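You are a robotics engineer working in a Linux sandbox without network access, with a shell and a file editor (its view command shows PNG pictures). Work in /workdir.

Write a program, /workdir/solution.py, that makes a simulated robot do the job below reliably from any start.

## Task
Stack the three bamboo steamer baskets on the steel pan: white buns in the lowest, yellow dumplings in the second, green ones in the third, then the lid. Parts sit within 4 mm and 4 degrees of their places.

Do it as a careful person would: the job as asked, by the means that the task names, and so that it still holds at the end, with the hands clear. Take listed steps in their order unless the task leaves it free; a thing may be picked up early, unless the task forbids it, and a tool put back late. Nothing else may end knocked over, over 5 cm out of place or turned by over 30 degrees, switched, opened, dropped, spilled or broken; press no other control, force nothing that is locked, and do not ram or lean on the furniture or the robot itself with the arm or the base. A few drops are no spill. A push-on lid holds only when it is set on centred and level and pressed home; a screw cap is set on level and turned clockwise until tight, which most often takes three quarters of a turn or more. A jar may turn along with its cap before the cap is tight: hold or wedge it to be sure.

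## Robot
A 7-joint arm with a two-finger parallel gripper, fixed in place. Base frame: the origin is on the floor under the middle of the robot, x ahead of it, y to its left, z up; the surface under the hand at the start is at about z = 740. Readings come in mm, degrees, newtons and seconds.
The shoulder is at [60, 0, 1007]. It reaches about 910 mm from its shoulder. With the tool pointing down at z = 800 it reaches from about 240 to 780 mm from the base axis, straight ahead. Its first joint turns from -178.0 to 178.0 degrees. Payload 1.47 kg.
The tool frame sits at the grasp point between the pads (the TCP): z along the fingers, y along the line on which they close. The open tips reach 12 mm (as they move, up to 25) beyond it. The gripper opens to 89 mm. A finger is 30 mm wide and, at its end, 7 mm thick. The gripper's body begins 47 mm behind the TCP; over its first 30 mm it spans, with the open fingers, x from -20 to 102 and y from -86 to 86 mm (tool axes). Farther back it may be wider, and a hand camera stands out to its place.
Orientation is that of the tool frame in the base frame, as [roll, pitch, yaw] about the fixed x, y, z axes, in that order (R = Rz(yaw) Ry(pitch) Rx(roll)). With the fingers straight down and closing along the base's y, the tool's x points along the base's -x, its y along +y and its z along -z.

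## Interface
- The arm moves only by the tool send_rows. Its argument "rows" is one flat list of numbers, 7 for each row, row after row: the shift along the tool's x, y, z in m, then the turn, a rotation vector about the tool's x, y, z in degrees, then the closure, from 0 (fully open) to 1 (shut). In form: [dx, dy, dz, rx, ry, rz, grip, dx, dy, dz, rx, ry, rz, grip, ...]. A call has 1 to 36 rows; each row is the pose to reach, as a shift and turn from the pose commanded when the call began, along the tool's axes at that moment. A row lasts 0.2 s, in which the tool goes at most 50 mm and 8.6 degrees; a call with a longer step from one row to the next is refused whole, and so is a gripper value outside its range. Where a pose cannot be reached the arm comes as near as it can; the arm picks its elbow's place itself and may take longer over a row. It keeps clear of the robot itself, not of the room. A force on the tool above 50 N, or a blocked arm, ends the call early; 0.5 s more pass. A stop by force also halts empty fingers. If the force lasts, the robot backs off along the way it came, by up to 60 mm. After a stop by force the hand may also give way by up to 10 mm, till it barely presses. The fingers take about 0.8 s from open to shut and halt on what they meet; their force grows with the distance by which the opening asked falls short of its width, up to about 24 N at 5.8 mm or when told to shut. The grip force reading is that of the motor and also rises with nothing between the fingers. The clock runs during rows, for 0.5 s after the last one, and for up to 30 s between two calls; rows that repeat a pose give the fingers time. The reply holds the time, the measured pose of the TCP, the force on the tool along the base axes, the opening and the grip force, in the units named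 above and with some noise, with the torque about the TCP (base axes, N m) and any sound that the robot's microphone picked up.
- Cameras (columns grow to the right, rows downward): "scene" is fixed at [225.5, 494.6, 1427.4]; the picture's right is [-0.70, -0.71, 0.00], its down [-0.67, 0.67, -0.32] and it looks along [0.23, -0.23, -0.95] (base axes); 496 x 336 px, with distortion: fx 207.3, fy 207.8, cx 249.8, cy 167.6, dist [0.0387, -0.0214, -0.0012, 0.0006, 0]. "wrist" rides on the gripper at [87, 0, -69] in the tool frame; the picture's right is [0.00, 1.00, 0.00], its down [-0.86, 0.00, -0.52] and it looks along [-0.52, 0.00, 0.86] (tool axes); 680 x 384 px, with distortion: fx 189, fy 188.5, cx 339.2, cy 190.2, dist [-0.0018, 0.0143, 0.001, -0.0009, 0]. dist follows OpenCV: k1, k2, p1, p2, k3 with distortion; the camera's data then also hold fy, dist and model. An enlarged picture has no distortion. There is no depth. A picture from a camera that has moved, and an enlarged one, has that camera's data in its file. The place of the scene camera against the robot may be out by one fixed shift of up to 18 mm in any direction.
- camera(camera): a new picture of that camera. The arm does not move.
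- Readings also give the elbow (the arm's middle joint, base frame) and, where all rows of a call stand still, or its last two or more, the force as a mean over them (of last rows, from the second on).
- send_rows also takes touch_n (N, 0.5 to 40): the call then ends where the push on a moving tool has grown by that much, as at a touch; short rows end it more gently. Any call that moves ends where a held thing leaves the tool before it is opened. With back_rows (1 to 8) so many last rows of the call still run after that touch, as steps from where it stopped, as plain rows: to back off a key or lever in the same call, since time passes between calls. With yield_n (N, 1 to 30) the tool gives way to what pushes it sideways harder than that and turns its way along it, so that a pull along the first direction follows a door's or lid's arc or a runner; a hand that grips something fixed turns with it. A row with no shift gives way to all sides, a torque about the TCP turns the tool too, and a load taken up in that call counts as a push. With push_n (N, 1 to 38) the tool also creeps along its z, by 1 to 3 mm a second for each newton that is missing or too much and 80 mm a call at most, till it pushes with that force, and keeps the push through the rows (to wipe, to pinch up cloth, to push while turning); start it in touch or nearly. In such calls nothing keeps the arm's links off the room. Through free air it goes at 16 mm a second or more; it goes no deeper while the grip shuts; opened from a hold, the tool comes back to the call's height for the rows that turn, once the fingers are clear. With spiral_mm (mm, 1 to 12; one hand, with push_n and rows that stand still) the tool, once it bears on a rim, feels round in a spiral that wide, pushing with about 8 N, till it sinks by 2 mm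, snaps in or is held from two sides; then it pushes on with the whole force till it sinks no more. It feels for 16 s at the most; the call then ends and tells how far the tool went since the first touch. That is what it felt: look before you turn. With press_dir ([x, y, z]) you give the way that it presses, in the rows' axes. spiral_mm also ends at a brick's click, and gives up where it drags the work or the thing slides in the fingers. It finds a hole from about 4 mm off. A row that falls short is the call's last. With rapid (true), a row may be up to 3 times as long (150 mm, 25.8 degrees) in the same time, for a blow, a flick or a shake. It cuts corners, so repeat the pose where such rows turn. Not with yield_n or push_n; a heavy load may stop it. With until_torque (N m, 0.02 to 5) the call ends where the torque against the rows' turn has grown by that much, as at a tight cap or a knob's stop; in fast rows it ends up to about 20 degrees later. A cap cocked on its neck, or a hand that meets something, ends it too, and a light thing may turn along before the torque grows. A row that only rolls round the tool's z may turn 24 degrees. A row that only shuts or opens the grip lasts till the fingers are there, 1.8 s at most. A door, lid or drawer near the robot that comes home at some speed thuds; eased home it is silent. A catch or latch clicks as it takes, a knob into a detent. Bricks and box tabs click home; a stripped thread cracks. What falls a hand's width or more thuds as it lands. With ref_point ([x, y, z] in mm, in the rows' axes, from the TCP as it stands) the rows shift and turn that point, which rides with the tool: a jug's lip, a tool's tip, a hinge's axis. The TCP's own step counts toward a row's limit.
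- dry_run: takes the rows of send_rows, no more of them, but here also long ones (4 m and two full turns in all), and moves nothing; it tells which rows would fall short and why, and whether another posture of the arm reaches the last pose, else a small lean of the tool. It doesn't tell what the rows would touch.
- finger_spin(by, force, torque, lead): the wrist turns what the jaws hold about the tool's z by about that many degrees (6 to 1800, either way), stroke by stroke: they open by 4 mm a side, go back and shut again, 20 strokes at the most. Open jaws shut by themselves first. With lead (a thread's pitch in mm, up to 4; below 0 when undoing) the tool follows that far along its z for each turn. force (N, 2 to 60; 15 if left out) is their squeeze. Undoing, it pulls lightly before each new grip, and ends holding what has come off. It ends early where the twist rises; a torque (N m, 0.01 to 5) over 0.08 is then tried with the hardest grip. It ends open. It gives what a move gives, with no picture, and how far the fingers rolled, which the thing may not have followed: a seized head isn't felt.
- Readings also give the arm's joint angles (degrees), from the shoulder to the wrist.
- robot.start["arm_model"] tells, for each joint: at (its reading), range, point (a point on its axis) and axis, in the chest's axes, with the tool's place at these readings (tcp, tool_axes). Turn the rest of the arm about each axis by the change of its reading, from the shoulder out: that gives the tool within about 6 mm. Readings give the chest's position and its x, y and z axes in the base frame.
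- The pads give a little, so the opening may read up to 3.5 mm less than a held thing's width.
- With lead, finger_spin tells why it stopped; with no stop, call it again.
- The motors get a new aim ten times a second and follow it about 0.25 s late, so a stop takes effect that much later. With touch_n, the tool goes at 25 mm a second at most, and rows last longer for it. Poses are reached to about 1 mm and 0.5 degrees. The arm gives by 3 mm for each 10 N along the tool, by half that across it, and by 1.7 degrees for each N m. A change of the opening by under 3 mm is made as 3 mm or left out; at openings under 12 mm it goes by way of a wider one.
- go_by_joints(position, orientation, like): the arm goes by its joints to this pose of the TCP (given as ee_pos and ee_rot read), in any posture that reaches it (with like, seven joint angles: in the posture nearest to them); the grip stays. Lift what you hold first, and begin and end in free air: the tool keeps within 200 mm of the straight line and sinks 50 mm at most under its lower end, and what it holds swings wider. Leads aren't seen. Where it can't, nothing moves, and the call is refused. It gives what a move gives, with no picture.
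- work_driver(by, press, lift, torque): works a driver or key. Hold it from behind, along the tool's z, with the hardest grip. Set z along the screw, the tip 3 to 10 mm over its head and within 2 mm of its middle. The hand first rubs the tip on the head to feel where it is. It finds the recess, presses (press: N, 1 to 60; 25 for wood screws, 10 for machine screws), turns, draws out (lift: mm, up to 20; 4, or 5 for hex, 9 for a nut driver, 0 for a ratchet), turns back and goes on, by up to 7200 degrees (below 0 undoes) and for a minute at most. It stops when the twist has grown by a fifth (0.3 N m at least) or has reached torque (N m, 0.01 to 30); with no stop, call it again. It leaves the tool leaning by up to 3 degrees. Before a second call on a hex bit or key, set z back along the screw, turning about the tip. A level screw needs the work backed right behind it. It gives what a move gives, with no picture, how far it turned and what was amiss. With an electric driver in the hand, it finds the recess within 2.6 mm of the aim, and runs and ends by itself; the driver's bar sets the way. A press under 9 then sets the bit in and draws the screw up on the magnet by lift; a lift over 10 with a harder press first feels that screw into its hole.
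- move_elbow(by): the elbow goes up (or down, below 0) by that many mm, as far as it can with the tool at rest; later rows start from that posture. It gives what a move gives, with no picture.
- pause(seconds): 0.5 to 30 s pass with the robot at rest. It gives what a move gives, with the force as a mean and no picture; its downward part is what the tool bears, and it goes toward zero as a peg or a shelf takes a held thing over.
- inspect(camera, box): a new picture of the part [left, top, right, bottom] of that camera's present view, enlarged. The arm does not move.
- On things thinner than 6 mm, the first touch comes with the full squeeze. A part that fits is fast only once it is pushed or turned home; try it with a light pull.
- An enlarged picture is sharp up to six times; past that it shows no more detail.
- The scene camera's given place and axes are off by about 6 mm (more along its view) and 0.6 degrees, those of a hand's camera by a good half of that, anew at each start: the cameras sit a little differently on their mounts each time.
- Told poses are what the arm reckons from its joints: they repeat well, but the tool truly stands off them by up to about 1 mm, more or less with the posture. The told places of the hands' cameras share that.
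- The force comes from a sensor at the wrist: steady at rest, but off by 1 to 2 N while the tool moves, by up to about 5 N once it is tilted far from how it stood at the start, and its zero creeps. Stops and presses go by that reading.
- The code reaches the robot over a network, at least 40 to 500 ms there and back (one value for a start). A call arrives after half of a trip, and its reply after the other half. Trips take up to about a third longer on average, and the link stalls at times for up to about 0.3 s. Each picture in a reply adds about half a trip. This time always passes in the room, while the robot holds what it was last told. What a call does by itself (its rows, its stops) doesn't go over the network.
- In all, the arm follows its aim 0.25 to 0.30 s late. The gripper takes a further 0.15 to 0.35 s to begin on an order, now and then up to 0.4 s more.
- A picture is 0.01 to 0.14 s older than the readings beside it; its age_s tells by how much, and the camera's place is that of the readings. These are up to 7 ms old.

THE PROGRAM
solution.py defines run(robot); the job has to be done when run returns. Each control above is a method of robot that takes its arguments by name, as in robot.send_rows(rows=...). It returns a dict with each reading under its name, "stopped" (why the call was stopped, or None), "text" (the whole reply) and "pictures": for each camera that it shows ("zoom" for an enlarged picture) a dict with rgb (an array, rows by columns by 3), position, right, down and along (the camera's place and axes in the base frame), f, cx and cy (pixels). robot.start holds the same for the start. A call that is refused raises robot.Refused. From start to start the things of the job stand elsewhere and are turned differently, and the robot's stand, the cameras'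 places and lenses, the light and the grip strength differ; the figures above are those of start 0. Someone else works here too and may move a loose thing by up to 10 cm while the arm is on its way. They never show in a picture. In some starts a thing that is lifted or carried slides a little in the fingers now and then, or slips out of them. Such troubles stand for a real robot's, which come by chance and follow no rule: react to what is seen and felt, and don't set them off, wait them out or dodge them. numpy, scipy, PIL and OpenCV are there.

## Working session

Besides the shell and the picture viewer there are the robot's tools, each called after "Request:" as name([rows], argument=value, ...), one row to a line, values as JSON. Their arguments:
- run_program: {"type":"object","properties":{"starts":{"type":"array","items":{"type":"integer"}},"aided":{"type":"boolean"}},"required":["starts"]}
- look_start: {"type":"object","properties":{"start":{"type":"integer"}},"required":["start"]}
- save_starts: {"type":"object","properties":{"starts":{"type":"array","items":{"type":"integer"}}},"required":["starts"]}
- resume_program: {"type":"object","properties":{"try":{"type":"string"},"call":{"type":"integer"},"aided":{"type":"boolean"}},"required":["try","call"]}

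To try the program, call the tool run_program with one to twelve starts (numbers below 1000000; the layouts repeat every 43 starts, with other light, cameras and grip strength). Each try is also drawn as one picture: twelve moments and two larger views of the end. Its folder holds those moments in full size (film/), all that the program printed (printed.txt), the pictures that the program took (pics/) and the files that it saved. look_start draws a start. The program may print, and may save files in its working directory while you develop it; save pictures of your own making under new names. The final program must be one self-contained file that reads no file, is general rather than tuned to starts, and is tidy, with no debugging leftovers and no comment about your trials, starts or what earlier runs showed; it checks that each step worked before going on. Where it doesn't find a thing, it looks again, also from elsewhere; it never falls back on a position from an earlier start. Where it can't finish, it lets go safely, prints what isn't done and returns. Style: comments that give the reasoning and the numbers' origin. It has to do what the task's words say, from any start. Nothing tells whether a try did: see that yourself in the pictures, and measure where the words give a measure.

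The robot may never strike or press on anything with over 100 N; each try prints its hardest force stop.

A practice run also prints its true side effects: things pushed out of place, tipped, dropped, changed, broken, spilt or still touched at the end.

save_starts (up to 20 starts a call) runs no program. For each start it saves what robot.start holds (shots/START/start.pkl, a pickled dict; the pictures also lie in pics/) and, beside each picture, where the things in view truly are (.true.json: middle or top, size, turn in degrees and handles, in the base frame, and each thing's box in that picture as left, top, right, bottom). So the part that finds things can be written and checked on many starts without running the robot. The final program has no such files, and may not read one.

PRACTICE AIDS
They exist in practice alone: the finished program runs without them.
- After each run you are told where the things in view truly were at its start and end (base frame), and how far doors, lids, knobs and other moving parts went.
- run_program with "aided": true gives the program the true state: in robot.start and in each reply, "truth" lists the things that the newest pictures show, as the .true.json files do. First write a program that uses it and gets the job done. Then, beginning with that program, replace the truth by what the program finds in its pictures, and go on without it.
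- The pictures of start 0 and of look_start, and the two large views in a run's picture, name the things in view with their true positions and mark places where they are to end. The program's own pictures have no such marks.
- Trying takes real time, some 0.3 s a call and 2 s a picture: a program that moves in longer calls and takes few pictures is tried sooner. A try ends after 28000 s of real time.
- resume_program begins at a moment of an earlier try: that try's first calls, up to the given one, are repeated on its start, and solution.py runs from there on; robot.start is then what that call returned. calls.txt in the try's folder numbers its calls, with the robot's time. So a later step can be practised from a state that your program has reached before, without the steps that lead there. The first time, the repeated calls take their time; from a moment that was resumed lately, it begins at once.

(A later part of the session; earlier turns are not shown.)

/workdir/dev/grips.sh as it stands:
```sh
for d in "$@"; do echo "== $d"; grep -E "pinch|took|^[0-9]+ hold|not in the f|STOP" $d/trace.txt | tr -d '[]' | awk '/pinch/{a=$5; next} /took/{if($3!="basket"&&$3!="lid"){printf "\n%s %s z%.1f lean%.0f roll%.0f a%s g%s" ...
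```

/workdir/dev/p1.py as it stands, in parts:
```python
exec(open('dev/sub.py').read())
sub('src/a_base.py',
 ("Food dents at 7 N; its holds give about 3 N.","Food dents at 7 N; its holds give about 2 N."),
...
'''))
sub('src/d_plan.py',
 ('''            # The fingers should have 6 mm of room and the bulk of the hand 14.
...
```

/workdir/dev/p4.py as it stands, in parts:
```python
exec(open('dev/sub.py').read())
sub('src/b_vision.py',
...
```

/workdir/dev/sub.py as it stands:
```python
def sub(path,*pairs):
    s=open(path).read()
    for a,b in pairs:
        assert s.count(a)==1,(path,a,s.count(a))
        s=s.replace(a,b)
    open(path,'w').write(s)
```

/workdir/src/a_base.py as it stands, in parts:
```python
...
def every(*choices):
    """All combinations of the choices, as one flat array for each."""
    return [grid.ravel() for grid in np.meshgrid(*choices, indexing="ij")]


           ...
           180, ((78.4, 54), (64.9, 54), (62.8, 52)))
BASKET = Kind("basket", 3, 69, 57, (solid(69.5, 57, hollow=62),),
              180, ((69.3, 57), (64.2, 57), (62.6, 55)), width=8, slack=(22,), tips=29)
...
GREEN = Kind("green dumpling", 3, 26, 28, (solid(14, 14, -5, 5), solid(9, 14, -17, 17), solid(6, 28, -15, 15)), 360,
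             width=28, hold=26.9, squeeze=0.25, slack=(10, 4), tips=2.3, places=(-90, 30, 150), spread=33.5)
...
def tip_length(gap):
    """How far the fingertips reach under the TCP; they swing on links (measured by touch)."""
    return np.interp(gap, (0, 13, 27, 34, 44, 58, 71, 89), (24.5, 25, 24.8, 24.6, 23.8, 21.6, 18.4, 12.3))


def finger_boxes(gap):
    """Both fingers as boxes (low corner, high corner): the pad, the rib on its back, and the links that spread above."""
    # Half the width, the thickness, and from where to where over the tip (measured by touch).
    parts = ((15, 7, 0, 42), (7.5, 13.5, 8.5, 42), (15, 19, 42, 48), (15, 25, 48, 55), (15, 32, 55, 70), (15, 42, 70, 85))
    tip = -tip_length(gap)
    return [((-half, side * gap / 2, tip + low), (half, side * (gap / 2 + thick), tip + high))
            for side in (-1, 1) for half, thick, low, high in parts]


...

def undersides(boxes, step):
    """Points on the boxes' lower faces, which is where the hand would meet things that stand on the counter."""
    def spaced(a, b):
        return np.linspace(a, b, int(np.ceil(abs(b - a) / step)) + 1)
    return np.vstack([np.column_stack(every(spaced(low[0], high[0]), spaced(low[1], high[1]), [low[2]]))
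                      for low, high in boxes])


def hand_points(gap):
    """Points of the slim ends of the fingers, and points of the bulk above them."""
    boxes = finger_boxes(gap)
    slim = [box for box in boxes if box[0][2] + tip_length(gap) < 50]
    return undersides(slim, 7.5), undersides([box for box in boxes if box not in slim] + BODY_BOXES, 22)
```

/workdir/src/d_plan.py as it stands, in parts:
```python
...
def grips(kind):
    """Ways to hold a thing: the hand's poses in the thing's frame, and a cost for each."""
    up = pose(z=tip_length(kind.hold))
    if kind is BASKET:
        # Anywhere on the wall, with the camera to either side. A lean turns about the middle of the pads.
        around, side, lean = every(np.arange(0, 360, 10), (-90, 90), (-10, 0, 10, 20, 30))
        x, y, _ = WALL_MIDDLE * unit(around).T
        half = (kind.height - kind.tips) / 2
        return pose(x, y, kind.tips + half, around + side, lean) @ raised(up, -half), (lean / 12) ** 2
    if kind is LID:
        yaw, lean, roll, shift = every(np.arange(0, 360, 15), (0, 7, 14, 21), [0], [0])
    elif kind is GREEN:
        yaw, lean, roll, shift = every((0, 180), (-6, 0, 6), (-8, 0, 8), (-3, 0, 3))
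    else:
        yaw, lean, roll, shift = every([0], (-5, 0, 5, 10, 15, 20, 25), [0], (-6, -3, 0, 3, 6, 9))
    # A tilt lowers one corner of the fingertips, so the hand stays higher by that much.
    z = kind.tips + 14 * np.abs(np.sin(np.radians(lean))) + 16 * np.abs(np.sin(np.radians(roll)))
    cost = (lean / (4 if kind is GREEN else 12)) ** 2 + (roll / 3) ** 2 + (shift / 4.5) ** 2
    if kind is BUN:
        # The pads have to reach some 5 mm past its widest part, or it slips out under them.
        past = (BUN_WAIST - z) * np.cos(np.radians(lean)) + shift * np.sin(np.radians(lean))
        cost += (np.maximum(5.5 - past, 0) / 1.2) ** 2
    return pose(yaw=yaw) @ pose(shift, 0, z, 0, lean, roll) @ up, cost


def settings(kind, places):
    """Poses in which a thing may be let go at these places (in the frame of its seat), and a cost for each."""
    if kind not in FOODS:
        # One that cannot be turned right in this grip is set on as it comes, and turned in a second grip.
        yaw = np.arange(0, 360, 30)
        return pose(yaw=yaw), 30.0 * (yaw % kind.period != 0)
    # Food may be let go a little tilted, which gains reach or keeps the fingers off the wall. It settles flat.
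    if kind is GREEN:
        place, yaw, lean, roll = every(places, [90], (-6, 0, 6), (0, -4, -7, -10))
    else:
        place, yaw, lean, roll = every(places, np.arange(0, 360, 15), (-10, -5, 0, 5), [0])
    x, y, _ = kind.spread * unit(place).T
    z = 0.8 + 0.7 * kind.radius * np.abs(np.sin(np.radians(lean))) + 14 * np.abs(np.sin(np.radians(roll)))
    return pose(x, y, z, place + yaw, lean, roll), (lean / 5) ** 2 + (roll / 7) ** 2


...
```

```bash
cd /workdir && python3 - <<'EOF'
exec(open('dev/sub.py').read())
sub('src/a_base.py',
 ('''    parts = ((15, 7, 0, 42), (7.5, 13.5, 8.5, 42), (15, 19, 42, 48), (15, 25, 48, 55), (15, 32, 55, 70), (15, 42, 70, 85))
''','''    parts = ((15, 7, 0, 41), (7.5, 13.5, 8.5, 41),
             (14, 14.5, 41, 45), (14, 18, 45, 50), (15, 24, 50, 55), (15, 32, 55, 70), (15, 42, 70, 85))
'''),
 ('''def undersides(boxes, step):
    """Points on the boxes' lower faces, which is where the hand would meet things that stand on the counter."""
    def spaced(a, b):
        return np.linspace(a, b, int(np.ceil(abs(b - a) / step)) + 1)
    return np.vstack([np.column_stack(every(spaced(low[0], high[0]), spaced(low[1], high[1]), [low[2]]))
                      for low, high in boxes])
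''','''def outposts(boxes, step):
    """Points on the boxes' lower faces and up their outer edges, which is where the hand would meet things."""
    points = []
    for low, high in boxes:
        x, y, z = (np.linspace(a, b, int(np.ceil(abs(b - a) / step)) + 1) for a, b in zip(low, high))
        points += [np.column_stack(every(x, y, z[:1])), np.column_stack(every(x[[0, -1]], y[-1:], z[1:-1]))]
    return np.vstack(points)
'''),
 ('''if box[0][2] + tip_length(gap) < 50]
    return undersides(slim, 7.5), undersides(''','''if box[0][2] + tip_length(gap) < 49]
    return outposts(slim, 7.5), outposts('''),
 ("hollow=62)","hollow=62.7)"))
sub('src/d_plan.py',("(-6, 0, 6), (-8, 0, 8), (-3, 0, 3))","(-6, 0, 6), (-4, 0, 4), (-3, 0, 3))"),
 ("(lean / (4 if kind is GREEN else 12)) ** 2 + (roll / 3) ** 2","(lean / (2.5 if kind is GREEN else 12)) ** 2 + (roll / 1.7) ** 2"))
EOF
time python3 dev/t25.py "[1,12,14,16,19,23]"
```

```text
1 pan 678
   bun | c4/4.2 l15/15 r0/0 s3 a0 $2 | c4/5.2 l5/5 r-0/0 s0 a-0 $2 | c17/5.2 l-5/-5 r-0/0 s0 a-180 $3
   open | c6/6.4 l5/5 r0/0 s0 a-180 $0 | c19/4.9 l-5/-5 r-0/0 s3 a-150 $1 | c6/5.5 l-5/-5 r0/0 s0 a165 $1 | c23/3.0 l-5/-4 r0/-5 s-6 a180 $6
   cres | c3/1.6 l-0/0 r0/-10 s-0 a90 $8 | c15/1.4 l-0/6 r0/10 s0 a-90 $10 | c2/1.7 l6/12 r0/-10 s3 a91 $9
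12 pan 626
   bun | c4/5.5 l-5/-5 r0/-0 s3 a-180 $1 | c4/5.5 l-5/-5 r0/0 s3 a180 $1 | c15/1.5 l-5/-5 r-0/0 s0 a165 $8
   open | c9/5.9 l15/15 r0/0 s0 a15 $0 | c7/5.9 l15/15 r0/0 s0 a15 $0 | c8/4.4 l-0/-0 r0/0 s-3 a180 $1 | c22/3.3 l-5/-5 r-0/0 s-3 a180 $4
   cres | c3/1.6 l-0/-0 r0/-10 s0 a90 $7 | c16/1.6 l-0/-0 r0/10 s-0 a-90 $7 | c3/1.1 l-0/-0 r0/10 s3 a-90 $10
14 pan 675
   bun | c11/6.7 l15/15 r0/0 s0 a0 $1 | c24/5.2 l-5/-5 r0/-0 s0 a-180 $1 | c17/1.5 l-5/-5 r-0/0 s0 a165 $8
   open | c21/7.2 l-0/-0 r0/0 s0 a-180 $0 | c20/5.4 l-0/-0 r0/0 s0 a-165 $0 | c21/5.5 l-5/-5 r-0/0 s0 a165 $1 | c19/3.7 l-5/-5 r-0/0 s-6 a180 $5
   cres | c15/1.6 l-0/-0 r0/10 s0 a-90 $8 | c747/1.4 l-0/6 r0/-10 s-0 a90 $10 | c747/1.4 l-0/6 r0/10 s0 a-90 $10
16 pan 675
   bun | c3/4.6 l20/20 r0/0 s3 a-0 $2 | c3/2.1 l20/20 r0/0 s6 a-0 $7 | c15/5.2 l5/5 r-0/0 s0 a-0 $2
   open | c7/5.6 l10/10 r0/0 s0 a-15 $0 | c7/5.4 l-0/-0 r0/0 s0 a-165 $0 | c19/5.4 l-0/-0 r0/0 s0 a-165 $0 | c5/3.3 l-5/-5 r0/0 s-3 a-180 $3
   cres | c15/1.6 l-0/0 r0/-10 s0 a90 $7 | c3/1.4 l-0/6 r0/-10 s-0 a90 $10 | c2/1.1 l-0/-0 r0/10 s3 a-90 $9
19 pan 575
   bun | c4/5.2 l-5/-5 r0/-0 s-0 a180 $1 | c4/5.2 l-5/-0 r0/-1 s6 a180 $2 | c16/1.5 l-5/-5 r0/0 s0 a165 $8
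   open | c5/7.2 l-0/-0 r0/0 s0 a180 $0 | c6/5.4 l-0/-0 r0/0 s0 a-165 $0 | c17/5.4 l-0/-0 r0/0 s0 a165 $1 | c6/3.3 l-5/-5 r-0/0 s-3 a-180 $4
   cres | c15/1.6 l-0/-0 r0/-10 s-0 a90 $7 | c3/1.6 l-0/0 r0/-10 s0 a90 $7 | c3/1.6 l-0/-0 r0/10 s-0 a-90 $9
23 pan 526
   bun | c4/7.0 l-5/-5 r0/0 s6 a180 $1 | c5/5.2 l-5/-0 r0/0 s6 a-180 $1 | c15/1.5 l-5/-5 r0/0 s0 a165 $8
   open | c13/7.8 l-5/-5 r0/0 s3 a165 $0 | c9/5.4 l-0/-0 r0/0 s0 a-165 $0 | c18/5.5 l-5/-5 r0/0 s0 a165 $1 | c7/3.5 l20/20 r0/0 s6 a0 $6
   cres | c15/1.6 l-0/-0 r0/-10 s0 a90 $7 | c3/1.6 l-0/0 r0/-10 s0 a90 $8 | c3/1.1 l-0/-0 r0/10 s3 a-90 $11
real	0m10.374s
user	0m16.837s
sys	0m3.120s
```

```bash
cd /workdir && python3 - <<'EOF'
exec(open('dev/sub.py').read())
sub('src/d_plan.py',("every(places, np.arange(0, 360, 15), (-10, -5, 0, 5), [0])","every(places, np.arange(0, 360, 10), (-10, -5, 0, 5), [0])"))
EOF
time python3 dev/t25.py "[12,23]"; sh dev/mk.sh
```

```text
12 pan 626
   bun | c4/5.5 l-5/-5 r0/-0 s3 a-180 $1 | c4/5.4 l-5/-5 r0/0 s3 a175 $1 | c15/1.5 l-5/-5 r-0/0 s0 a165 $8
   open | c9/7.0 l15/15 r0/0 s0 a10 $0 | c7/7.0 l15/15 r0/0 s0 a10 $0 | c8/2.7 l-0/-0 r0/0 s-3 a-175 $3 | c22/3.3 l-5/-5 r-0/0 s-3 a180 $4
   cres | c3/1.6 l-0/-0 r0/-10 s0 a90 $7 | c16/1.6 l-0/-0 r0/10 s-0 a-90 $7 | c3/1.1 l-0/-0 r0/10 s3 a-90 $10
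23 pan 526
   bun | c4/5.5 l-5/-5 r0/0 s6 a-175 $1 | c5/5.5 l-5/-5 r0/0 s6 a170 $2 | c15/1.5 l-5/-5 r0/0 s0 a165 $8
   open | c13/9.0 l-5/-5 r0/0 s3 a170 $0 | c9/5.6 l-0/-0 r0/0 s0 a-170 $0 | c18/5.8 l-5/-5 r0/0 s3 a155 $1 | c10/1.9 l25/25 r-0/0 s-6 a-55 $5
   cres | c15/1.6 l-0/-0 r0/-10 s0 a90 $7 | c3/1.6 l-0/0 r0/-10 s0 a90 $8 | c3/1.1 l-0/-0 r0/10 s3 a-90 $11
1414 solution.py
real	0m6.585s
user	0m9.815s
sys	0m2.434s
```

Request:
run_program(starts=[24,25,26,27,28,29,30,31,32,34,35,37], aided=true)

```text
start 24: the program ran to its end; ended at 759 s after 344 calls; force stops 0; side effects: none; picture: runs/051_start24/film.png
truly, at the start (base frame, mm): steel steamer pan middle [454.0, 489.0, 767.0], turned -7.0 degrees; bamboo basket middle [458.0, 245.0, 768.0], turned -45.0 degrees; pork bun middle [293.0, 722.0, 759.0], turned -57.0 degrees; pork bun middle [377.0, 632.0, 759.0], turned -45.0 degrees; pork bun middle [304.0, 648.0, 759.0], turned -33.0 degrees; bamboo basket middle [592.0, 358.0, 768.0], turned -20.0 degrees; open dumpling middle [234.0, 668.0, 760.0], turned -57.0 degrees; open dumpling middle [319.0, 577.0, 760.0], turned -45.0 degrees; open dumpling middle [185.0, 625.0, 760.0], turned -33.0 degrees; open dumpling middle [250.0, 597.0, 760.0], turned -21.0 degrees; bamboo basket middle [649.0, 153.0, 768.0], turned 138.0 degrees; crescent dumpling middle [258.0, 530.0, 758.0], turned -57.0 degrees; crescent dumpling middle [148.0, 563.0, 758.0], turned -45.0 degrees; crescent dumpling middle [203.0, 499.0, 758.0], turned -33.0 degrees; woven steamer lid middle [321.0, 363.0, 766.0], turned 129.0 degrees; blue dim sum tray middle [258.0, 605.0, 746.0], turned -47.0 degrees
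truly, at the end (base frame, mm): steel steamer pan middle [454.0, 489.0, 767.0], turned -7.0 degrees; bamboo basket middle [453.0, 491.0, 912.0], turned -7.0 degrees; bamboo basket middle [453.0, 489.0, 814.0], turned -6.0 degrees; bamboo basket middle [453.0, 490.0, 863.0], turned 173.0 degrees; woven steamer lid middle [454.0, 491.0, 959.0], turned 172.0 degrees; dim sum leaflet middle [623.0, 659.0, 873.0], turned -47.0 degrees; blue dim sum tray middle [258.0, 605.0, 746.0], turned -47.0 degrees
344 Done: the steamer is stacked and closed.
calls 344 pics 93 real 463 cpu 22

start 25: the program ran to its end; ended at 731 s after 392 calls; force stops 0; side effects: none; picture: runs/051_start25/film.png
truly, at the start (base frame, mm): steel steamer pan middle [454.0, 489.0, 767.0], turned -7.0 degrees; bamboo basket middle [458.0, 245.0, 768.0], turned -45.0 degrees; pork bun middle [234.0, 726.0, 759.0], turned -39.0 degrees; pork bun middle [342.0, 666.0, 759.0], turned -27.0 degrees; pork bun middle [267.0, 659.0, 759.0], turned -15.0 degrees; bamboo basket middle [604.0, 368.0, 768.0], turned -30.0 degrees; open dumpling middle [195.0, 656.0, 760.0], turned -39.0 degrees; open dumpling middle [303.0, 596.0, 760.0], turned -27.0 degrees; open dumpling middle [162.0, 601.0, 760.0], turned -15.0 degrees; open dumpling middle [231.0, 594.0, 760.0], turned -3.0 degrees; bamboo basket middle [649.0, 131.0, 768.0], turned 85.0 degrees; crescent dumpling middle [260.0, 533.0, 758.0], turned -39.0 degrees; crescent dumpling middle [145.0, 531.0, 758.0], turned -27.0 degrees; crescent dumpling middle [217.0, 486.0, 758.0], turned -15.0 degrees; woven steamer lid middle [330.0, 366.0, 766.0], turned 135.0 degrees; red gift box right front ear middle [-82.0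, 720.0, 741.0], turned to -0.0 degrees (shut 90.0, open 0.0)
truly, at the end (base frame, mm): steel steamer pan middle [454.0, 489.0, 767.0], turned -7.0 degrees; bamboo basket middle [453.0, 490.0, 912.0], turned -7.0 degrees; bamboo basket middle [453.0, 490.0, 814.0], turned -6.0 degrees; bamboo basket middle [453.0, 490.0, 863.0], turned 172.0 degrees; woven steamer lid middle [455.0, 491.0, 959.0], turned 173.0 degrees; blue dim sum tray middle [237.0, 605.0, 746.0], turned -29.0 degrees; dim sum leaflet middle [653.0, 657.0, 873.0], turned -44.0 degrees
truly, parts that move: red gift box right front ear turns from 90 (shut) to 0 (open) degrees: -0 at the start, -0 to -0 on the way, -0 at the end
392 Done: the steamer is stacked and closed.
calls 392 pics 93 real 460 cpu 23

start 26: the program ran to its end; ended at 950 s after 445 calls; force stops 0; side effects: none; picture: runs/051_start26/film.png
truly, at the start (base frame, mm): steel steamer pan middle [454.0, 489.0, 767.0], turned -7.0 degrees; bamboo basket middle [467.0, 227.0, 768.0], turned -44.0 degrees; pork bun middle [289.0, 722.0, 759.0], turned -68.0 degrees; pork bun middle [354.0, 616.0, 759.0], turned -56.0 degrees; pork bun middle [285.0, 647.0, 759.0], turned -44.0 degrees; bamboo basket middle [592.0, 358.0, 768.0], turned -20.0 degrees; open dumpling middle [221.0, 680.0, 760.0], turned -68.0 degrees; open dumpling middle [286.0, 575.0, 760.0], turned -56.0 degrees; open dumpling middle [164.0, 648.0, 760.0], turned -44.0 degrees; open dumpling middle [222.0, 608.0, 760.0], turned -32.0 degrees; bamboo basket middle [709.0, 187.0, 768.0], turned 91.0 degrees; crescent dumpling middle [217.0, 541.0, 758.0], turned -68.0 degrees; crescent dumpling middle [115.0, 595.0, 758.0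], turned -56.0 degrees; crescent dumpling middle [157.0, 521.0, 758.0], turned -44.0 degrees; woven steamer lid middle [328.0, 354.0, 766.0], turned 130.0 degrees; blue dim sum tray middle [232.0, 614.0, 746.0], turned -58.0 degrees
truly, at the end (base frame, mm): steel steamer pan middle [454.0, 489.0, 767.0], turned -7.0 degrees; woven steamer lid middle [455.0, 489.0, 959.0], turned 172.0 degrees; dim sum leaflet middle [647.0, 624.0, 873.0], turned -46.0 degrees; blue dim sum tray middle [232.0, 614.0, 746.0], turned -58.0 degrees
121 white bun: stopped in row 5: the held thing left the tool; the commanded pose is now the measured one; trying again
445 Done: the steamer is stacked and closed.
calls 445 pics 124 real 547 cpu 38

start 27: the program ran to its end; ended at 810 s after 378 calls; force stops 0; side effects: none; picture: runs/051_start27/film.png
truly, at the start (base frame, mm): steel steamer pan middle [419.0, 525.0, 767.0], turned -7.0 degrees; bamboo basket middle [396.0, 273.0, 768.0], turned -46.0 degrees; pork bun middle [240.0, 753.0, 759.0], turned -68.0 degrees; pork bun middle [306.0, 648.0, 759.0], turned -56.0 degrees; pork bun middle [236.0, 678.0, 759.0], turned -44.0 degrees; bamboo basket middle [556.0, 394.0, 768.0], turned -20.0 degrees; open dumpling middle [172.0, 711.0, 760.0], turned -68.0 degrees; open dumpling middle [238.0, 606.0, 760.0], turned -56.0 degrees; open dumpling middle [116.0, 678.0, 760.0], turned -44.0 degrees; open dumpling middle [174.0, 639.0, 760.0], turned -32.0 degrees; bamboo basket middle [596.0, 220.0, 768.0], turned 9.0 degrees; crescent dumpling middle [170.0, 571.0, 758.0], turned -68.0 degrees; crescent dumpling middle [68.0, 625.0, 758.0], turned -56.0 degrees; crescent dumpling middle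 [109.0, 551.0, 758.0], turned -44.0 degrees; woven steamer lid middle [281.0, 400.0, 766.0], turned 136.0 degrees
truly, at the end (base frame, mm): steel steamer pan middle [419.0, 525.0, 767.0], turned -7.0 degrees; bamboo basket middle [418.0, 526.0, 912.0], turned -7.0 degrees; bamboo basket middle [418.0, 524.0, 814.0], turned -7.0 degrees; bamboo basket middle [419.0, 526.0, 863.0], turned -8.0 degrees; woven steamer lid middle [419.0, 525.0, 959.0], turned 172.0 degrees; dim sum leaflet middle [560.0, 736.0, 873.0], turned -46.0 degrees; blue dim sum tray middle [184.0, 645.0, 746.0], turned -58.0 degrees
177 yellow dumpling: it is not in the fingers; trying again
378 Done: the steamer is stacked and closed.
calls 378 pics 103 real 487 cpu 27

start 28: the program ran to its end; ended at 736 s after 350 calls; force stops 0; side effects: none; picture: runs/051_start28/film.png
truly, at the start (base frame, mm): steel steamer pan middle [454.0, 489.0, 767.0], turned -7.0 degrees; bamboo basket middle [423.0, 240.0, 768.0], turned -43.0 degrees; pork bun middle [210.0, 722.0, 759.0], turned -43.0 degrees; pork bun middle [314.0, 655.0, 759.0], turned -31.0 degrees; pork bun middle [239.0, 652.0, 759.0], turned -19.0 degrees; bamboo basket middle [570.0, 327.0, 768.0], turned -35.0 degrees; open dumpling middle [167.0, 655.0, 760.0], turned -43.0 degrees; open dumpling middle [271.0, 588.0, 760.0], turned -31.0 degrees; open dumpling middle [129.0, 602.0, 760.0], turned -19.0 degrees; open dumpling middle [198.0, 590.0, 760.0], turned -7.0 degrees; bamboo basket middle [694.0, 170.0, 768.0], turned 45.0 degrees; crescent dumpling middle [223.0, 528.0, 758.0], turned -43.0 degrees; crescent dumpling middle [108.0, 533.0, 758.0], turned -31.0 degrees; crescent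 dumpling middle [177.0, 484.0, 758.0], turned -19.0 degrees; woven steamer lid middle [312.0, 381.0, 766.0], turned 134.0 degrees; blue dim sum tray middle [205.0, 600.0, 746.0], turned -33.0 degrees
truly, at the end (base frame, mm): steel steamer pan middle [454.0, 489.0, 767.0], turned -7.0 degrees; bamboo basket middle [454.0, 491.0, 912.0], turned -7.0 degrees; bamboo basket middle [455.0, 490.0, 863.0], turned -7.0 degrees; bamboo basket middle [454.0, 488.0, 814.0], turned 174.0 degrees; woven steamer lid middle [455.0, 491.0, 959.0], turned 173.0 degrees; dim sum leaflet middle [687.0, 599.0, 873.0], turned -47.0 degrees; blue dim sum tray middle [205.0, 600.0, 746.0], turned -33.0 degrees
350 Done: the steamer is stacked and closed.
calls 350 pics 100 real 454 cpu 25

start 29: the program ran to its end; ended at 673 s after 344 calls; force stops 0; side effects: none; picture: runs/051_start29/film.png
truly, at the start (base frame, mm): steel steamer pan middle [489.0, 454.0, 767.0], turned -7.0 degrees; bamboo basket middle [506.0, 181.0, 768.0], turned -46.0 degrees; pork bun middle [287.0, 701.0, 759.0], turned -43.0 degrees; pork bun middle [391.0, 634.0, 759.0], turned -31.0 degrees; pork bun middle [315.0, 631.0, 759.0], turned -19.0 degrees; bamboo basket middle [627.0, 323.0, 768.0], turned -20.0 degrees; open dumpling middle [243.0, 634.0, 760.0], turned -43.0 degrees; open dumpling middle [348.0, 567.0, 760.0], turned -31.0 degrees; open dumpling middle [206.0, 580.0, 760.0], turned -19.0 degrees; open dumpling middle [275.0, 569.0, 760.0], turned -7.0 degrees; bamboo basket middle [725.0, 142.0, 768.0], turned 50.0 degrees; crescent dumpling middle [300.0, 506.0, 758.0], turned -43.0 degrees; crescent dumpling middle [185.0, 512.0, 758.0], turned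 -31.0 degrees; crescent dumpling middle [254.0, 462.0, 758.0], turned -19.0 degrees; woven steamer lid middle [360.0, 318.0, 766.0], turned 132.0 degrees; red gift box right inner wall middle [60.0, 697.0, 741.0], turned to 0.0 degrees (shut 90.0, open 0.0)
truly, at the end (base frame, mm): steel steamer pan middle [489.0, 454.0, 767.0], turned -7.0 degrees; bamboo basket middle [489.0, 455.0, 912.0], turned -7.0 degrees; bamboo basket middle [490.0, 454.0, 863.0], turned -6.0 degrees; bamboo basket middle [489.0, 455.0, 814.0], turned -6.0 degrees; woven steamer lid middle [488.0, 456.0, 959.0], turned 173.0 degrees; dim sum leaflet middle [688.0, 596.0, 873.0], turned -44.0 degrees; blue dim sum tray middle [282.0, 579.0, 746.0], turned -33.0 degrees
truly, parts that move: red gift box right inner wall turns from 90 (shut) to 0 (open) degrees: 0 at the start, 0 to 0 on the way, 0 at the end
344 Done: the steamer is stacked and closed.
calls 344 pics 103 real 447 cpu 28

start 30: the program ran to its end; ended at 773 s after 407 calls; force stops 0; side effects: none; picture: runs/051_start30/film.png
truly, at the start (base frame, mm): steel steamer pan middle [525.0, 419.0, 767.0], turned -7.0 degrees; bamboo basket middle [529.0, 165.0, 768.0], turned -40.0 degrees; pork bun middle [308.0, 641.0, 759.0], turned -47.0 degrees; pork bun middle [406.0, 566.0, 759.0], turned -35.0 degrees; pork bun middle [331.0, 569.0, 759.0], turned -23.0 degrees; bamboo basket middle [663.0, 288.0, 768.0], turned -20.0 degrees; open dumpling middle [259.0, 577.0, 760.0], turned -47.0 degrees; open dumpling middle [358.0, 502.0, 760.0], turned -35.0 degrees; open dumpling middle [218.0, 527.0, 760.0], turned -23.0 degrees; open dumpling middle [286.0, 510.0, 760.0], turned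 -11.0 degrees; bamboo basket middle [763.0, 125.0, 768.0], turned 135.0 degrees; crescent dumpling middle [306.0, 446.0, 758.0], turned -47.0 degrees; crescent dumpling middle [192.0, 460.0, 758.0], turned -35.0 degrees; crescent dumpling middle [257.0, 406.0, 758.0], turned -23.0 degrees; woven steamer lid middle [397.0, 273.0, 766.0], turned 140.0 degrees; blue dim sum tray middle [293.0, 520.0, 746.0], turned -37.0 degrees
truly, at the end (base frame, mm): steel steamer pan middle [525.0, 419.0, 767.0], turned -7.0 degrees; bamboo basket middle [525.0, 418.0, 912.0], turned -7.0 degrees; bamboo basket middle [525.0, 418.0, 863.0], turned -6.0 degrees; bamboo basket middle [525.0, 418.0, 814.0], turned 174.0 degrees; woven steamer lid middle [525.0, 418.0, 959.0], turned 173.0 degrees; dim sum leaflet middle [660.0, 630.0, 873.0], turned -43.0 degrees; blue dim sum tray middle [293.0, 520.0, 746.0], turned -37.0 degrees
144 basket: it is no longer where it was; trying again
244 yellow dumpling: it is not in the fingers; trying again
407 Done: the steamer is stacked and closed.
calls 407 pics 120 real 489 cpu 32

start 31: the program ran to its end; ended at 681 s after 353 calls; force stops 0; side effects: none; picture: runs/051_start31/film.png
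truly, at the start (base frame, mm): steel steamer pan middle [419.0, 383.0, 767.0], turned -7.0 degrees; bamboo basket middle [427.0, 108.0, 768.0], turned -53.0 degrees; pork bun middle [166.0, 652.0, 759.0], turned -34.0 degrees; pork bun middle [279.0, 602.0, 759.0], turned -22.0 degrees; pork bun middle [205.0, 587.0, 759.0], turned -10.0 degrees; bamboo basket middle [549.0, 249.0, 768.0], turned -26.0 degrees; open dumpling middle [133.0, 579.0, 760.0], turned -34.0 degrees; open dumpling middle [247.0, 528.0, 760.0], turned -22.0 degrees; open dumpling middle [105.0, 520.0, 760.0], turned -10.0 degrees; open dumpling middle [175.0, 520.0, 760.0], turned 2.0 degrees; bamboo basket middle [645.0, 95.0, 768.0], turned -45.0 degrees; crescent dumpling middle [209.0, 462.0, 758.0], turned -34.0 degrees; crescent dumpling middle [95.0, 449.0, 758.0], turned -22.0 degrees; crescent dumpling middle [171.0, 411.0, 758.0], turned -10.0 degrees; woven steamer lid middle [271.0, 276.0, 766.0], turned 136.0 degrees; red gift box right front ear middle [-117.0, 614.0, 741.0], turned to -0.0 degrees (shut 90.0, open 0.0)
truly, at the end (base frame, mm): steel steamer pan middle [419.0, 383.0, 767.0], turned -7.0 degrees; bamboo basket middle [419.0, 384.0, 912.0], turned -8.0 degrees; bamboo basket middle [420.0, 384.0, 863.0], turned -6.0 degrees; bamboo basket middle [418.0, 383.0, 814.0], turned -7.0 degrees; woven steamer lid middle [418.0, 383.0, 959.0], turned 173.0 degrees; dim sum leaflet middle [566.0, 573.0, 873.0], turned -44.0 degrees; blue dim sum tray middle [180.0, 531.0, 746.0], turned -24.0 degrees
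truly, parts that move: red gift box right front ear turns from 90 (shut) to 0 (open) degrees: -0 at the start, -0 to -0 on the way, -0 at the end
353 Done: the steamer is stacked and closed.
calls 353 pics 100 real 441 cpu 24

start 32: the program ran to its end; ended at 687 s after 367 calls; force stops 0; side effects: none; picture: runs/051_start32/film.png
truly, at the start (base frame, mm): steel steamer pan middle [348.0, 454.0, 767.0], turned -7.0 degrees; bamboo basket middle [352.0, 185.0, 768.0], turned -47.0 degrees; pork bun middle [139.0, 674.0, 759.0], turned -54.0 degrees; pork bun middle [228.0, 588.0, 759.0], turned -42.0 degrees; pork bun middle [154.0, 600.0, 759.0], turned -30.0 degrees; bamboo basket middle [486.0, 323.0, 768.0], turned -20.0 degrees; open dumpling middle [84.0, 617.0, 760.0], turned -54.0 degrees; open dumpling middle [172.0, 531.0, 760.0], turned -42.0 degrees; open dumpling middle [37.0, 572.0, 760.0], turned -30.0 degrees; open dumpling middle [102.0, 547.0, 760.0], turned -18.0 degrees; bamboo basket middle [590.0, 155.0, 768.0], turned 136.0 degrees; crescent dumpling middle [114.0, 481.0, 758.0], turned -54.0 degrees; crescent dumpling middle [2.0, 509.0, 758.0], turned -42.0 degrees; crescent dumpling middle [60.0, 447.0, 758.0], turned -30.0 degrees; woven steamer lid middle [215.0, 305.0, 766.0], turned 134.0 degrees; blue dim sum tray middle [110.0, 556.0, 746.0], turned -44.0 degrees
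truly, at the end (base frame, mm): steel steamer pan middle [348.0, 454.0, 767.0], turned -7.0 degrees; bamboo basket middle [348.0, 454.0, 912.0], turned -8.0 degrees; bamboo basket middle [348.0, 453.0, 863.0], turned -6.0 degrees; bamboo basket middle [347.0, 455.0, 814.0], turned 173.0 degrees; woven steamer lid middle [349.0, 454.0, 959.0], turned 173.0 degrees; dim sum leaflet middle [528.0, 630.0, 873.0], turned -42.0 degrees; blue dim sum tray middle [110.0, 556.0, 746.0], turned -44.0 degrees
367 Done: the steamer is stacked and closed.
calls 367 pics 98 real 442 cpu 25

start 34: the program ran to its end; ended at 829 s after 360 calls; force stops 0; side effects: none; picture: runs/051_start34/film.png
truly, at the start (base frame, mm): steel steamer pan middle [560.0, 383.0, 767.0], turned -7.0 degrees; bamboo basket middle [564.0, 139.0, 768.0], turned -45.0 degrees; pork bun middle [392.0, 625.0, 759.0], turned -77.0 degrees; pork bun middle [441.0, 512.0, 759.0], turned -65.0 degrees; pork bun middle [377.0, 552.0, 759.0], turned -53.0 degrees; bamboo basket middle [698.0, 252.0, 768.0], turned -20.0 degrees; open dumpling middle [318.0, 594.0, 760.0], turned -77.0 degrees; open dumpling middle [367.0, 480.0, 760.0], turned -65.0 degrees; open dumpling middle [258.0, 570.0, 760.0], turned -53.0 degrees; open dumpling middle [309.0, 522.0, 760.0], turned -41.0 degrees; bamboo basket middle [740.0, 88.0, 768.0], turned 5.0 degrees; crescent dumpling middle [294.0, 456.0, 758.0], turned -77.0 degrees; crescent dumpling middle [202.0, 525.0, 758.0], turned -65.0 degrees; crescent dumpling middle [232.0, 445.0, 758.0], turned -53.0 degrees; woven steamer lid middle [441.0, 243.0, 766.0], turned 134.0 degrees; blue dim sum tray middle [320.0, 527.0, 746.0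], turned -67.0 degrees
truly, at the end (base frame, mm): steel steamer pan middle [560.0, 383.0, 767.0], turned -7.0 degrees; bamboo basket middle [561.0, 384.0, 912.0], turned -7.0 degrees; bamboo basket middle [560.0, 382.0, 814.0], turned -7.0 degrees; bamboo basket middle [560.0, 384.0, 863.0], turned -8.0 degrees; woven steamer lid middle [561.0, 384.0, 959.0], turned 172.0 degrees; dim sum leaflet middle [726.0, 560.0, 873.0], turned -50.0 degrees; blue dim sum tray middle [320.0, 527.0, 746.0], turned -67.0 degrees
360 Done: the steamer is stacked and closed.
calls 360 pics 93 real 490 cpu 23

start 35: the program ran to its end; ended at 762 s after 351 calls; force stops 0; side effects: none; picture: runs/051_start35/film.png
truly, at the start (base frame, mm): steel steamer pan middle [560.0, 383.0, 767.0], turned -7.0 degrees; bamboo basket middle [564.0, 139.0, 768.0], turned -45.0 degrees; pork bun middle [341.0, 597.0, 759.0], turned -49.0 degrees; pork bun middle [437.0, 518.0, 759.0], turned -37.0 degrees; pork bun middle [362.0, 524.0, 759.0], turned -25.0 degrees; bamboo basket middle [698.0, 252.0, 768.0], turned -20.0 degrees; open dumpling middle [290.0, 535.0, 760.0], turned -49.0 degrees; open dumpling middle [386.0, 456.0, 760.0], turned -37.0 degrees; open dumpling middle [247.0, 486.0, 760.0], turned -25.0 degrees; open dumpling middle [315.0, 467.0, 760.0], turned -13.0 degrees; bamboo basket middle [746.0, 97.0, 768.0], turned 8.0 degrees; crescent dumpling middle [332.0, 402.0, 758.0], turned -49.0 degrees; crescent dumpling middle [218.0, 420.0, 758.0], turned -37.0 degrees; crescent dumpling middle [282.0, 363.0, 758.0], turned -25.0 degrees; woven steamer lid middle [419.0, 259.0, 766.0], turned 138.0 degrees
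truly, at the end (base frame, mm): steel steamer pan middle [560.0, 383.0, 767.0], turned -7.0 degrees; bamboo basket middle [561.0, 384.0, 912.0], turned -6.0 degrees; bamboo basket middle [560.0, 383.0, 863.0], turned -7.0 degrees; bamboo basket middle [560.0, 384.0, 814.0], turned -7.0 degrees; woven steamer lid middle [561.0, 383.0, 959.0], turned 173.0 degrees; dim sum leaflet middle [684.0, 593.0, 873.0], turned -45.0 degrees; blue dim sum tray middle [322.0, 476.0, 746.0], turned -39.0 degrees
351 Done: the steamer is stacked and closed.
calls 351 pics 94 real 459 cpu 22

start 37: the program ran to its end; ended at 772 s after 390 calls; force stops 0; side effects: none; picture: runs/051_start37/film.png
truly, at the start (base frame, mm): steel steamer pan middle [419.0, 454.0, 767.0], turned -7.0 degrees; bamboo basket middle [438.0, 184.0, 768.0], turned -53.0 degrees; pork bun middle [248.0, 664.0, 759.0], turned -65.0 degrees; pork bun middle [320.0, 563.0, 759.0], turned -53.0 degrees; pork bun middle [249.0, 589.0, 759.0], turned -41.0 degrees; bamboo basket middle [625.0, 319.0, 768.0], turned 45.0 degrees; open dumpling middle [183.0, 618.0, 760.0], turned -65.0 degrees; open dumpling middle [255.0, 517.0, 760.0], turned -53.0 degrees; open dumpling middle [129.0, 582.0, 760.0], turned -41.0 degrees; open dumpling middle [189.0, 546.0, 760.0], turned -29.0 degrees; bamboo basket middle [576.0, 51.0, 768.0], turned 15.0 degrees; crescent dumpling middle [188.0, 479.0, 758.0], turned -65.0 degrees; crescent dumpling middle [83.0, 527.0, 758.0], turned -53.0 degrees; crescent dumpling middle [129.0, 455.0, 758.0], turned -41.0 degrees; woven steamer lid middle [284.0, 326.0, 766.0], turned 135.0 degrees; blue dim sum tray middle [199.0, 553.0, 746.0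], turned -55.0 degrees
truly, at the end (base frame, mm): steel steamer pan middle [419.0, 454.0, 767.0], turned -7.0 degrees; bamboo basket middle [418.0, 455.0, 912.0], turned -7.0 degrees; bamboo basket middle [418.0, 454.0, 814.0], turned -8.0 degrees; bamboo basket middle [419.0, 455.0, 863.0], turned -8.0 degrees; woven steamer lid middle [419.0, 456.0, 959.0], turned 175.0 degrees; blue dim sum tray middle [198.0, 553.0, 746.0], turned -55.0 degrees; dim sum leaflet middle [583.0, 640.0, 873.0], turned -43.0 degrees
90 white bun: it is not in the fingers; trying again
390 Done: the steamer is stacked and closed.
calls 390 pics 98 real 481 cpu 28
```

```bash
cd /workdir; python3 dev/t21.py 051; sh dev/grips.sh runs/051_* | grep -E "==|LOST|STOP" | cut -c1-170; grep -h "NEW" runs/051_*/trace.txt | cut -c1-120
```

```text
051_start24  bun 0.9,-1.2 -0.3,-0.5 0.3,-0.2  open 0.1,0.2 -0.1,-0.3 0.4,-1.2 -1.1,-0.7  cres 0.7,-1.0 0.4,-0.5 0.5,-1.5
051_start25  bun -0.2,0.1 -1.0,-0.0 -0.3,-0.1  open 0.2,-0.2 -0.1,0.3 0.9,0.6 0.4,0.2  cres 0.5,0.6 -0.1,-0.3 0.2,0.0
051_start26  bun -0.8,0.3 0.1,0.2 0.3,0.1  open 0.4,-0.3 0.7,0.2 1.3,-0.2 0.9,-0.2  cres 0.6,-0.7 0.2,0.2 -0.1,0.8
051_start27  bun -0.5,-0.4 0.2,-0.1 -0.5,0.0  open 0.3,-0.7 1.3,-0.0 0.1,0.0 0.3,0.2  cres -0.1,-0.8 1.0,1.1 0.6,0.7
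051_start28  bun -0.9,-0.1 -1.0,-0.4 -0.6,-0.2  open 0.7,-0.7 0.2,0.1 0.4,0.5 0.9,-0.6  cres 0.3,0.1 0.9,1.1 0.4,-0.8
051_start29  bun -1.4,-0.9 -0.4,-0.1 -0.4,-1.0  open 0.4,-0.6 0.9,-0.5 0.8,-0.7 0.4,-0.5  cres -0.3,-0.7 0.2,-0.5 0.5,0.4
051_start30  bun -0.6,-0.1 -0.7,0.1 -0.1,0.8  open -0.2,0.0 -0.0,-0.1 -0.2,0.0 1.0,-0.7  cres 0.7,-0.2 -0.0,-0.5 1.2,0.2
051_start31  bun 0.5,0.2 0.7,0.3 0.4,-0.3  open 1.0,0.5 -0.0,0.3 -0.7,-0.4 1.2,0.3  cres 0.6,0.3 0.0,0.6 0.3,-0.4
051_start32  bun -0.1,-0.2 0.3,0.2 0.5,-0.5  open 0.4,0.2 0.7,-0.5 0.8,-0.4 0.8,0.1  cres 1.0,0.0 -0.4,0.1 0.5,0.1
051_start34  bun -1.7,0.2 -0.4,1.0 -1.5,0.4  open -0.3,-0.3 0.6,0.7 0.1,-0.5 -0.3,0.0  cres 0.1,-1.7 -0.6,0.3 -0.2,0.3
051_start35  bun 0.1,0.1 -1.2,-0.6 -0.6,-0.2  open 0.1,0.3 0.4,0.0 0.1,-0.3 1.0,-0.1  cres -0.5,0.4 0.0,0.6 0.7,0.5
051_start37  bun -0.6,-0.5 -0.6,-0.6  open 0.6,0.6 -0.2,0.5 0.2,-0.2 0.6,0.3  cres 0.0,-0.4 0.5,0.1 0.4,0.2
bun 35 x y rad tan turn dist: mean [-0.4 -0.1  0.1  0.1  0.   0.7] sd [0.6 0.4 0.7 0.5 0.  0.4] >3.2: 0
open 48 x y rad tan turn dist: mean [ 0.4 -0.1 -0.3  0.1  0.   0.7] sd [0.5 0.4 0.5 0.5 0.  0.4] >3.2: 0
cres 36 x y rad tan turn dist: mean [ 0.3 -0.   0.3  0.   0.7  0.7] sd [0.4 0.6 0.6 0.5 0.5 0.4] >3.2: 0
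== runs/051_start24
 STOP@62 STOP@70
== runs/051_start25
 STOP@55
61 bun z773.1 lean15 roll-0 a42.1 g42.0 ok(-1.2 0.5 0.1 tilt 0.1/0) STOP@84 STOP@92
105 bun z771.0 lean-5 roll-0 a41.1 g41.2 ok(-0.6 0.9 0.2 tilt 0.0/0) STOP@149
== runs/051_start26
120 bun z772.4 lean-5 roll-0 a42.1 g42.4 STOP@121 ok(-0.1 0.9 2.1 tilt 0.2/2) STOP@156
282 open z780.5 lean-0 roll0 a31.7 g32.4 ok(0.7 0.9 -0.4 tilt 0.1/0) STOP@306
== runs/051_start27
97 bun z772.4 lean-5 roll-0 a41.8 g41.2 ok(0.4 0.8 0.3 tilt 0.1/0) STOP@120
175 open z781.8 lean10 roll0 a31.7 g31.9 LOST
== runs/051_start28
93 bun z771.6 lean5 roll0 a42.1 g42.5 ok(-0.3 -0.5 -0.2 tilt 0.4/1) STOP@116
== runs/051_start29
== runs/051_start30
91 bun z771.8 lean-5 roll-0 a41.8 g41.5 ok(-0.1 -0.6 -0.1 tilt 4.9/5) STOP@115
241 open z781.1 lean-5 roll-0 a31.7 g32.3 LOST
== runs/051_start31
91 bun z772.1 lean-5 roll-0 a42.1 g42.5 ok(0.3 0.1 -0.5 tilt 0.1/0) STOP@115
170 open z780.3 lean-0 roll-0 a31.4 g31.4 ok(-0.2 0.3 -0.3 tilt 0.2/1) STOP@186
== runs/051_start32
 STOP@62 STOP@70
83 bun z771.7 lean-5 roll0 a41.5 g41.6 ok(0. -0.7 0.5 tilt 0.1/0) STOP@99
== runs/051_start34
 STOP@63
69 bun z772.3 lean-5 roll0 a41.8 g42.4 ok(0.7 0.3 0.3 tilt 0.2/0) STOP@93
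211 open z779.7 lean0 roll0 a31.7 g32.0 ok(-0.2 0. -0.2 tilt 0.1/0) STOP@227
233 open z780.4 lean-5 roll-0 a31.7 g32.5 ok(0.9 -0.8 -0.1 tilt 0.1/0) STOP@277
== runs/051_start35
 STOP@63
76 bun z771.6 lean-5 roll-0 a41.5 g40.8 ok(0.3 0.1 0.4 tilt 0.1/0) STOP@92 STOP@100
196 open z779.9 lean-0 roll-0 a31.7 g32.5 ok(0.4 0.3 0.1 tilt 0.2/1) STOP@212
== runs/051_start37
87 bun z771.5 lean-5 roll-0 a42.1 g42.4 LOST
164 bun z772.3 lean-5 roll0 a41.8 g42.0 ok(-0.7 -0.2 0.4 tilt 0.4/0) STOP@202
257 open z779.3 lean0 roll0 a31.4 g31.6 ok(0.3 -0.2 -0.2 tilt 0.2/0) STOP@273
117 NEW open dumpling [198.0, 562.0, 760.0] yaw -1.0 tilt 0
143 NEW bamboo basket [735.0, 244.0, 768.0] yaw -20.0 tilt 0
```

```bash
cd /workdir && grep -nE "^(9[0-9]|1[0-9][0-9]) |miss" runs/051_start26/trace.txt | sed -n 1,60p | cut -c1-190
```

```text
16:62 cal [4, 4, 3, 4, 4] miss 0.08 [0.34, -2.73, 5.13, -0.02, 0.24, 0.27] cast [ 0.  -1.2  5.8]
27:     miss basket 0.9 rad 0.6 tan 0.4 dz -0.1 turn 0.9 pan 0.0 err [0.4 0.7 0.4] yaw -0.6 tilt 0.0/0
30:93   down short 0.1  [-0.1, -0.3, 0.2] [287.4 716.5 773.4  74.8  14.9  -0. ] tw 2 st 615 xy 0.1
31:99   pinch True asked 42.1 42.4 0.7
32:99 took bun [287.4 716.5 773.5  75.3  14.9   0. ] tw 3 st 615 gap 42.4 F 0.7
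33:101 hold 42.4 0.0 err [-0.4  0.4  0.5] yaw 0.0 tilt 0.1/0
34:102   offset [ 0.1 -0.5  0. ] raised [-0.6  0.1  1.5]
35:104   down short -0.4  [-0.3, -0.4, -0.1] [434.8 504.5 826.9 142.3  15.    0. ] tw 89 st 558 xy 0.4
36:108 review bun top err [0.6 0.8 0.5] yaw -0.6 tilt 0.0/0 
37:     miss bun 1.1 rad -0.8 tan 0.3 dz 0.0 turn 0.0 pan 0.0 err [0.9 0.3 0.5] yaw 0.0 tilt 0.0/0
38:110 fetch bun [285.1 647.2 744.    0. ] err [0.1 0.2 0.5] yaw 0.0 tilt 0.0/0
39:114   down short 0.4  [-0.3, -0.4, 0.2] [283.1 647.6 772.  165.1  -5.   -0.1] tw 94 st 607 xy 0.3
40:120   pinch True asked 42.1 42.4 0.5
41:120 took bun [283.  647.7 772.4 165.1  -5.   -0.1] tw 94 st 608 gap 42.4 F 0.5
42:121 STOP stopped in row 5: the held thing left the tool; the commanded pose is now the measured one [-0.2, -0.4, 0.3] 42.4
43:121 PRINT white bun: stopped in row 5: the held thing left the tool; the commanded pose is now the measured one; trying again
44:122 hold 42.4 0.3 err [-0.1  0.9  2.1] yaw 0.0 tilt 0.2/2
45:124   down short 0.5  [0.5, 0.1, 0.9] [283.  648.1 772.9 165.1  -5.   -0.1] tw 94 st 608 xy 0.4
46:128 review bun top err [0.7 1.1 0.5] yaw -0.6 tilt 0.0/0 
47:     miss bun 1.1 rad -0.7 tan 0.3 dz 0.0 turn 0.0 pan 0.0 err [1.  0.5 0.5] yaw 0.0 tilt 0.0/0
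48:130 fetch bun [284.8 647.8 744.    0. ] err [-0.2  0.8  0.5] yaw 0.0 tilt 0.0/0
49:134   down short -0.2  [0.1, -0.5, -0.1] [287.2 646.5 771.4 -30.   -5.    0. ] tw -101 st 606 xy 0.2
50:156 STOP stopped in row 2: the held thing left the tool; the commanded pose is now the measured one [0.2, -0.5, -0.2] 41.6
51:176   pinch True asked 40.0 40.4 1.0
52:176 took bun [287.4 646.3 772.1 -30.   -5.    0. ] tw -101 st 606 gap 40.4 F 1.0
53:178 hold 40.4 0.9 err [ 0.8  0.1 -0.1] yaw 0.0 tilt 0.2/0
54:179   offset [0. 0. 0.] raised [0.1 0.3 0.8]
55:181   down short -0.3  [-0.2, -0.4, 0.0] [451.2 460.4 825.6  82.4  -5.1   0.3] tw 33 st 552 xy 0.1
56:185 review bun top err [0.3 0.7 0.5] yaw -0.6 tilt 0.0/0 
57:     miss bun 0.9 rad -0.1 tan -0.2 dz 0.0 turn 0.0 pan 0.0 err [0.3 0.7 0.5] yaw 0.0 tilt 0.0/0 
58:     miss bun 1.1 rad -0.8 tan 0.4 dz 0.0 turn 0.0 pan 0.0 err [0.7 0.1 0.5] yaw 0.0 tilt 0.0/0
59:187 fetch bun [354.2 616.6 744.    0. ] err [0.2 0.6 0.5] yaw 0.0 tilt 0.0/0
60:191   down short -0.2  [0.3, -0.3, 0.6] [353.  619.2 771.4 120.4  -5.   -0. ] tw 56 st 622 xy 0.6
61:197   pinch True asked 42.1 42.4 0.7
62:197 took bun [352.9 619.2 771.7 120.4  -5.   -0. ] tw 56 st 622 gap 42.4 F 0.7
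63:199 hold 42.4 0.7 err [0.4 0.1 3.4] yaw 0.0 tilt 0.2/1
67:     miss bun 0.9 rad -0.1 tan -0.2 dz 0.0 turn 0.0 pan 0.0 err [0.3 0.8 0.5] yaw 0.0 tilt 0.0/0 
68:     miss bun 1.1 rad -0.8 tan 0.3 dz 0.0 turn 0.0 pan 0.0 err [0.7 0.2 0.5] yaw 0.0 tilt 0.0/0 
69:     miss bun 1.1 rad -0.3 tan -0.1 dz 0.0 turn 0.0 pan 0.0 err [-0.   0.5  0.5] yaw 0.0 tilt 0.0/0
78:     miss basket 1.7 rad -1.1 tan 0.3 dz -0.6 turn 0.7 pan 0.0 err [ 0.7  0.8 -0.1] yaw -0.8 tilt 0.0/0
88:     miss open 1.5 rad -0.4 tan 0.3 dz 0.0 turn 0.0 pan 0.1 err [0.6 0.9 0. ] yaw 0.0 tilt 0.0/0
97:     miss open 0.9 rad -0.6 tan -0.4 dz 0.0 turn 0.0 pan 0.1 err [ 0.6 -0.2  0. ] yaw 0.0 tilt 0.0/0 
98:     miss open 1.5 rad -0.4 tan 0.3 dz 0.0 turn 0.0 pan 0.1 err [0.5 0.7 0. ] yaw 0.0 tilt 0.0/0
107:     miss open 0.9 rad -0.7 tan -0.4 dz 0.0 turn 0.0 pan 0.1 err [ 0.5 -0.1  0. ] yaw 0.0 tilt 0.0/0 
108:     miss open 1.5 rad -0.4 tan 0.3 dz 0.0 turn 0.0 pan 0.1 err [0.3 0.8 0. ] yaw 0.0 tilt 0.0/0 
109:     miss open 1.9 rad -1.2 tan 0.4 dz 0.0 turn 0.0 pan 0.1 err [0.5 0.9 0. ] yaw 0.0 tilt 0.0/0
119:     miss open 0.8 rad -0.6 tan -0.4 dz 0.0 turn 0.0 pan 0.1 err [ 0.5 -0.1  0. ] yaw 0.0 tilt 0.0/0 
120:     miss open 1.5 rad -0.5 tan 0.3 dz 0.0 turn 0.0 pan 0.1 err [0.4 0.8 0. ] yaw 0.0 tilt 0.0/0 
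121:     miss open 1.0 rad -0.9 tan 0.2 dz 0.0 turn 0.0 pan 0.1 err [0.8 0.5 0. ] yaw 0.0 tilt 0.0/0 
122:     miss open 1.9 rad -1.2 tan 0.2 dz 0.0 turn 0.0 pan 0.1 err [0.6 0.9 0. ] yaw 0.0 tilt 0.0/0
131:     miss basket 1.7 rad 0.5 tan -0.6 dz -0.3 turn -1.3 pan 0.1 err [ 0.3 -0.4  0.2] yaw -0.8 tilt 0.0/0
141:     miss cres 1.2 rad 0.7 tan 0.6 dz 0.0 turn 1.2 pan 0.0 err [-0.2  0.7  0. ] yaw -0.3 tilt 0.0/0
150:     miss cres 1.5 rad 0.6 tan 0.6 dz 0.0 turn 1.5 pan 0.0 err [0.  0.8 0. ] yaw -0.0 tilt 0.0/0 
151:     miss cres 2.3 rad 0.2 tan -0.2 dz 0.0 turn 2.3 pan 0.0 err [0.  0.5 0. ] yaw 0.8 tilt 0.0/0
160:     miss cres 1.3 rad 0.7 tan 0.5 dz 0.0 turn 1.3 pan 0.0 err [-0.1  0.8  0. ] yaw -0.2 tilt 0.0/0 
161:     miss cres 1.8 rad 0.2 tan -0.3 dz 0.0 turn 1.8 pan 0.0 err [0.1 0.4 0. ] yaw 0.3 tilt 0.0/0 
162:     miss cres 1.5 rad 0.8 tan 0.1 dz 0.0 turn 0.9 pan 0.0 err [0.5 0.6 0. ] yaw -0.6 tilt 0.0/0
171:     miss lid 1.1 rad 0.0 tan -0.4 dz -0.9 turn -1.1 pan 0.0 err [-0.   0.6 -0.4] yaw -0.6 tilt 0.0/0
```

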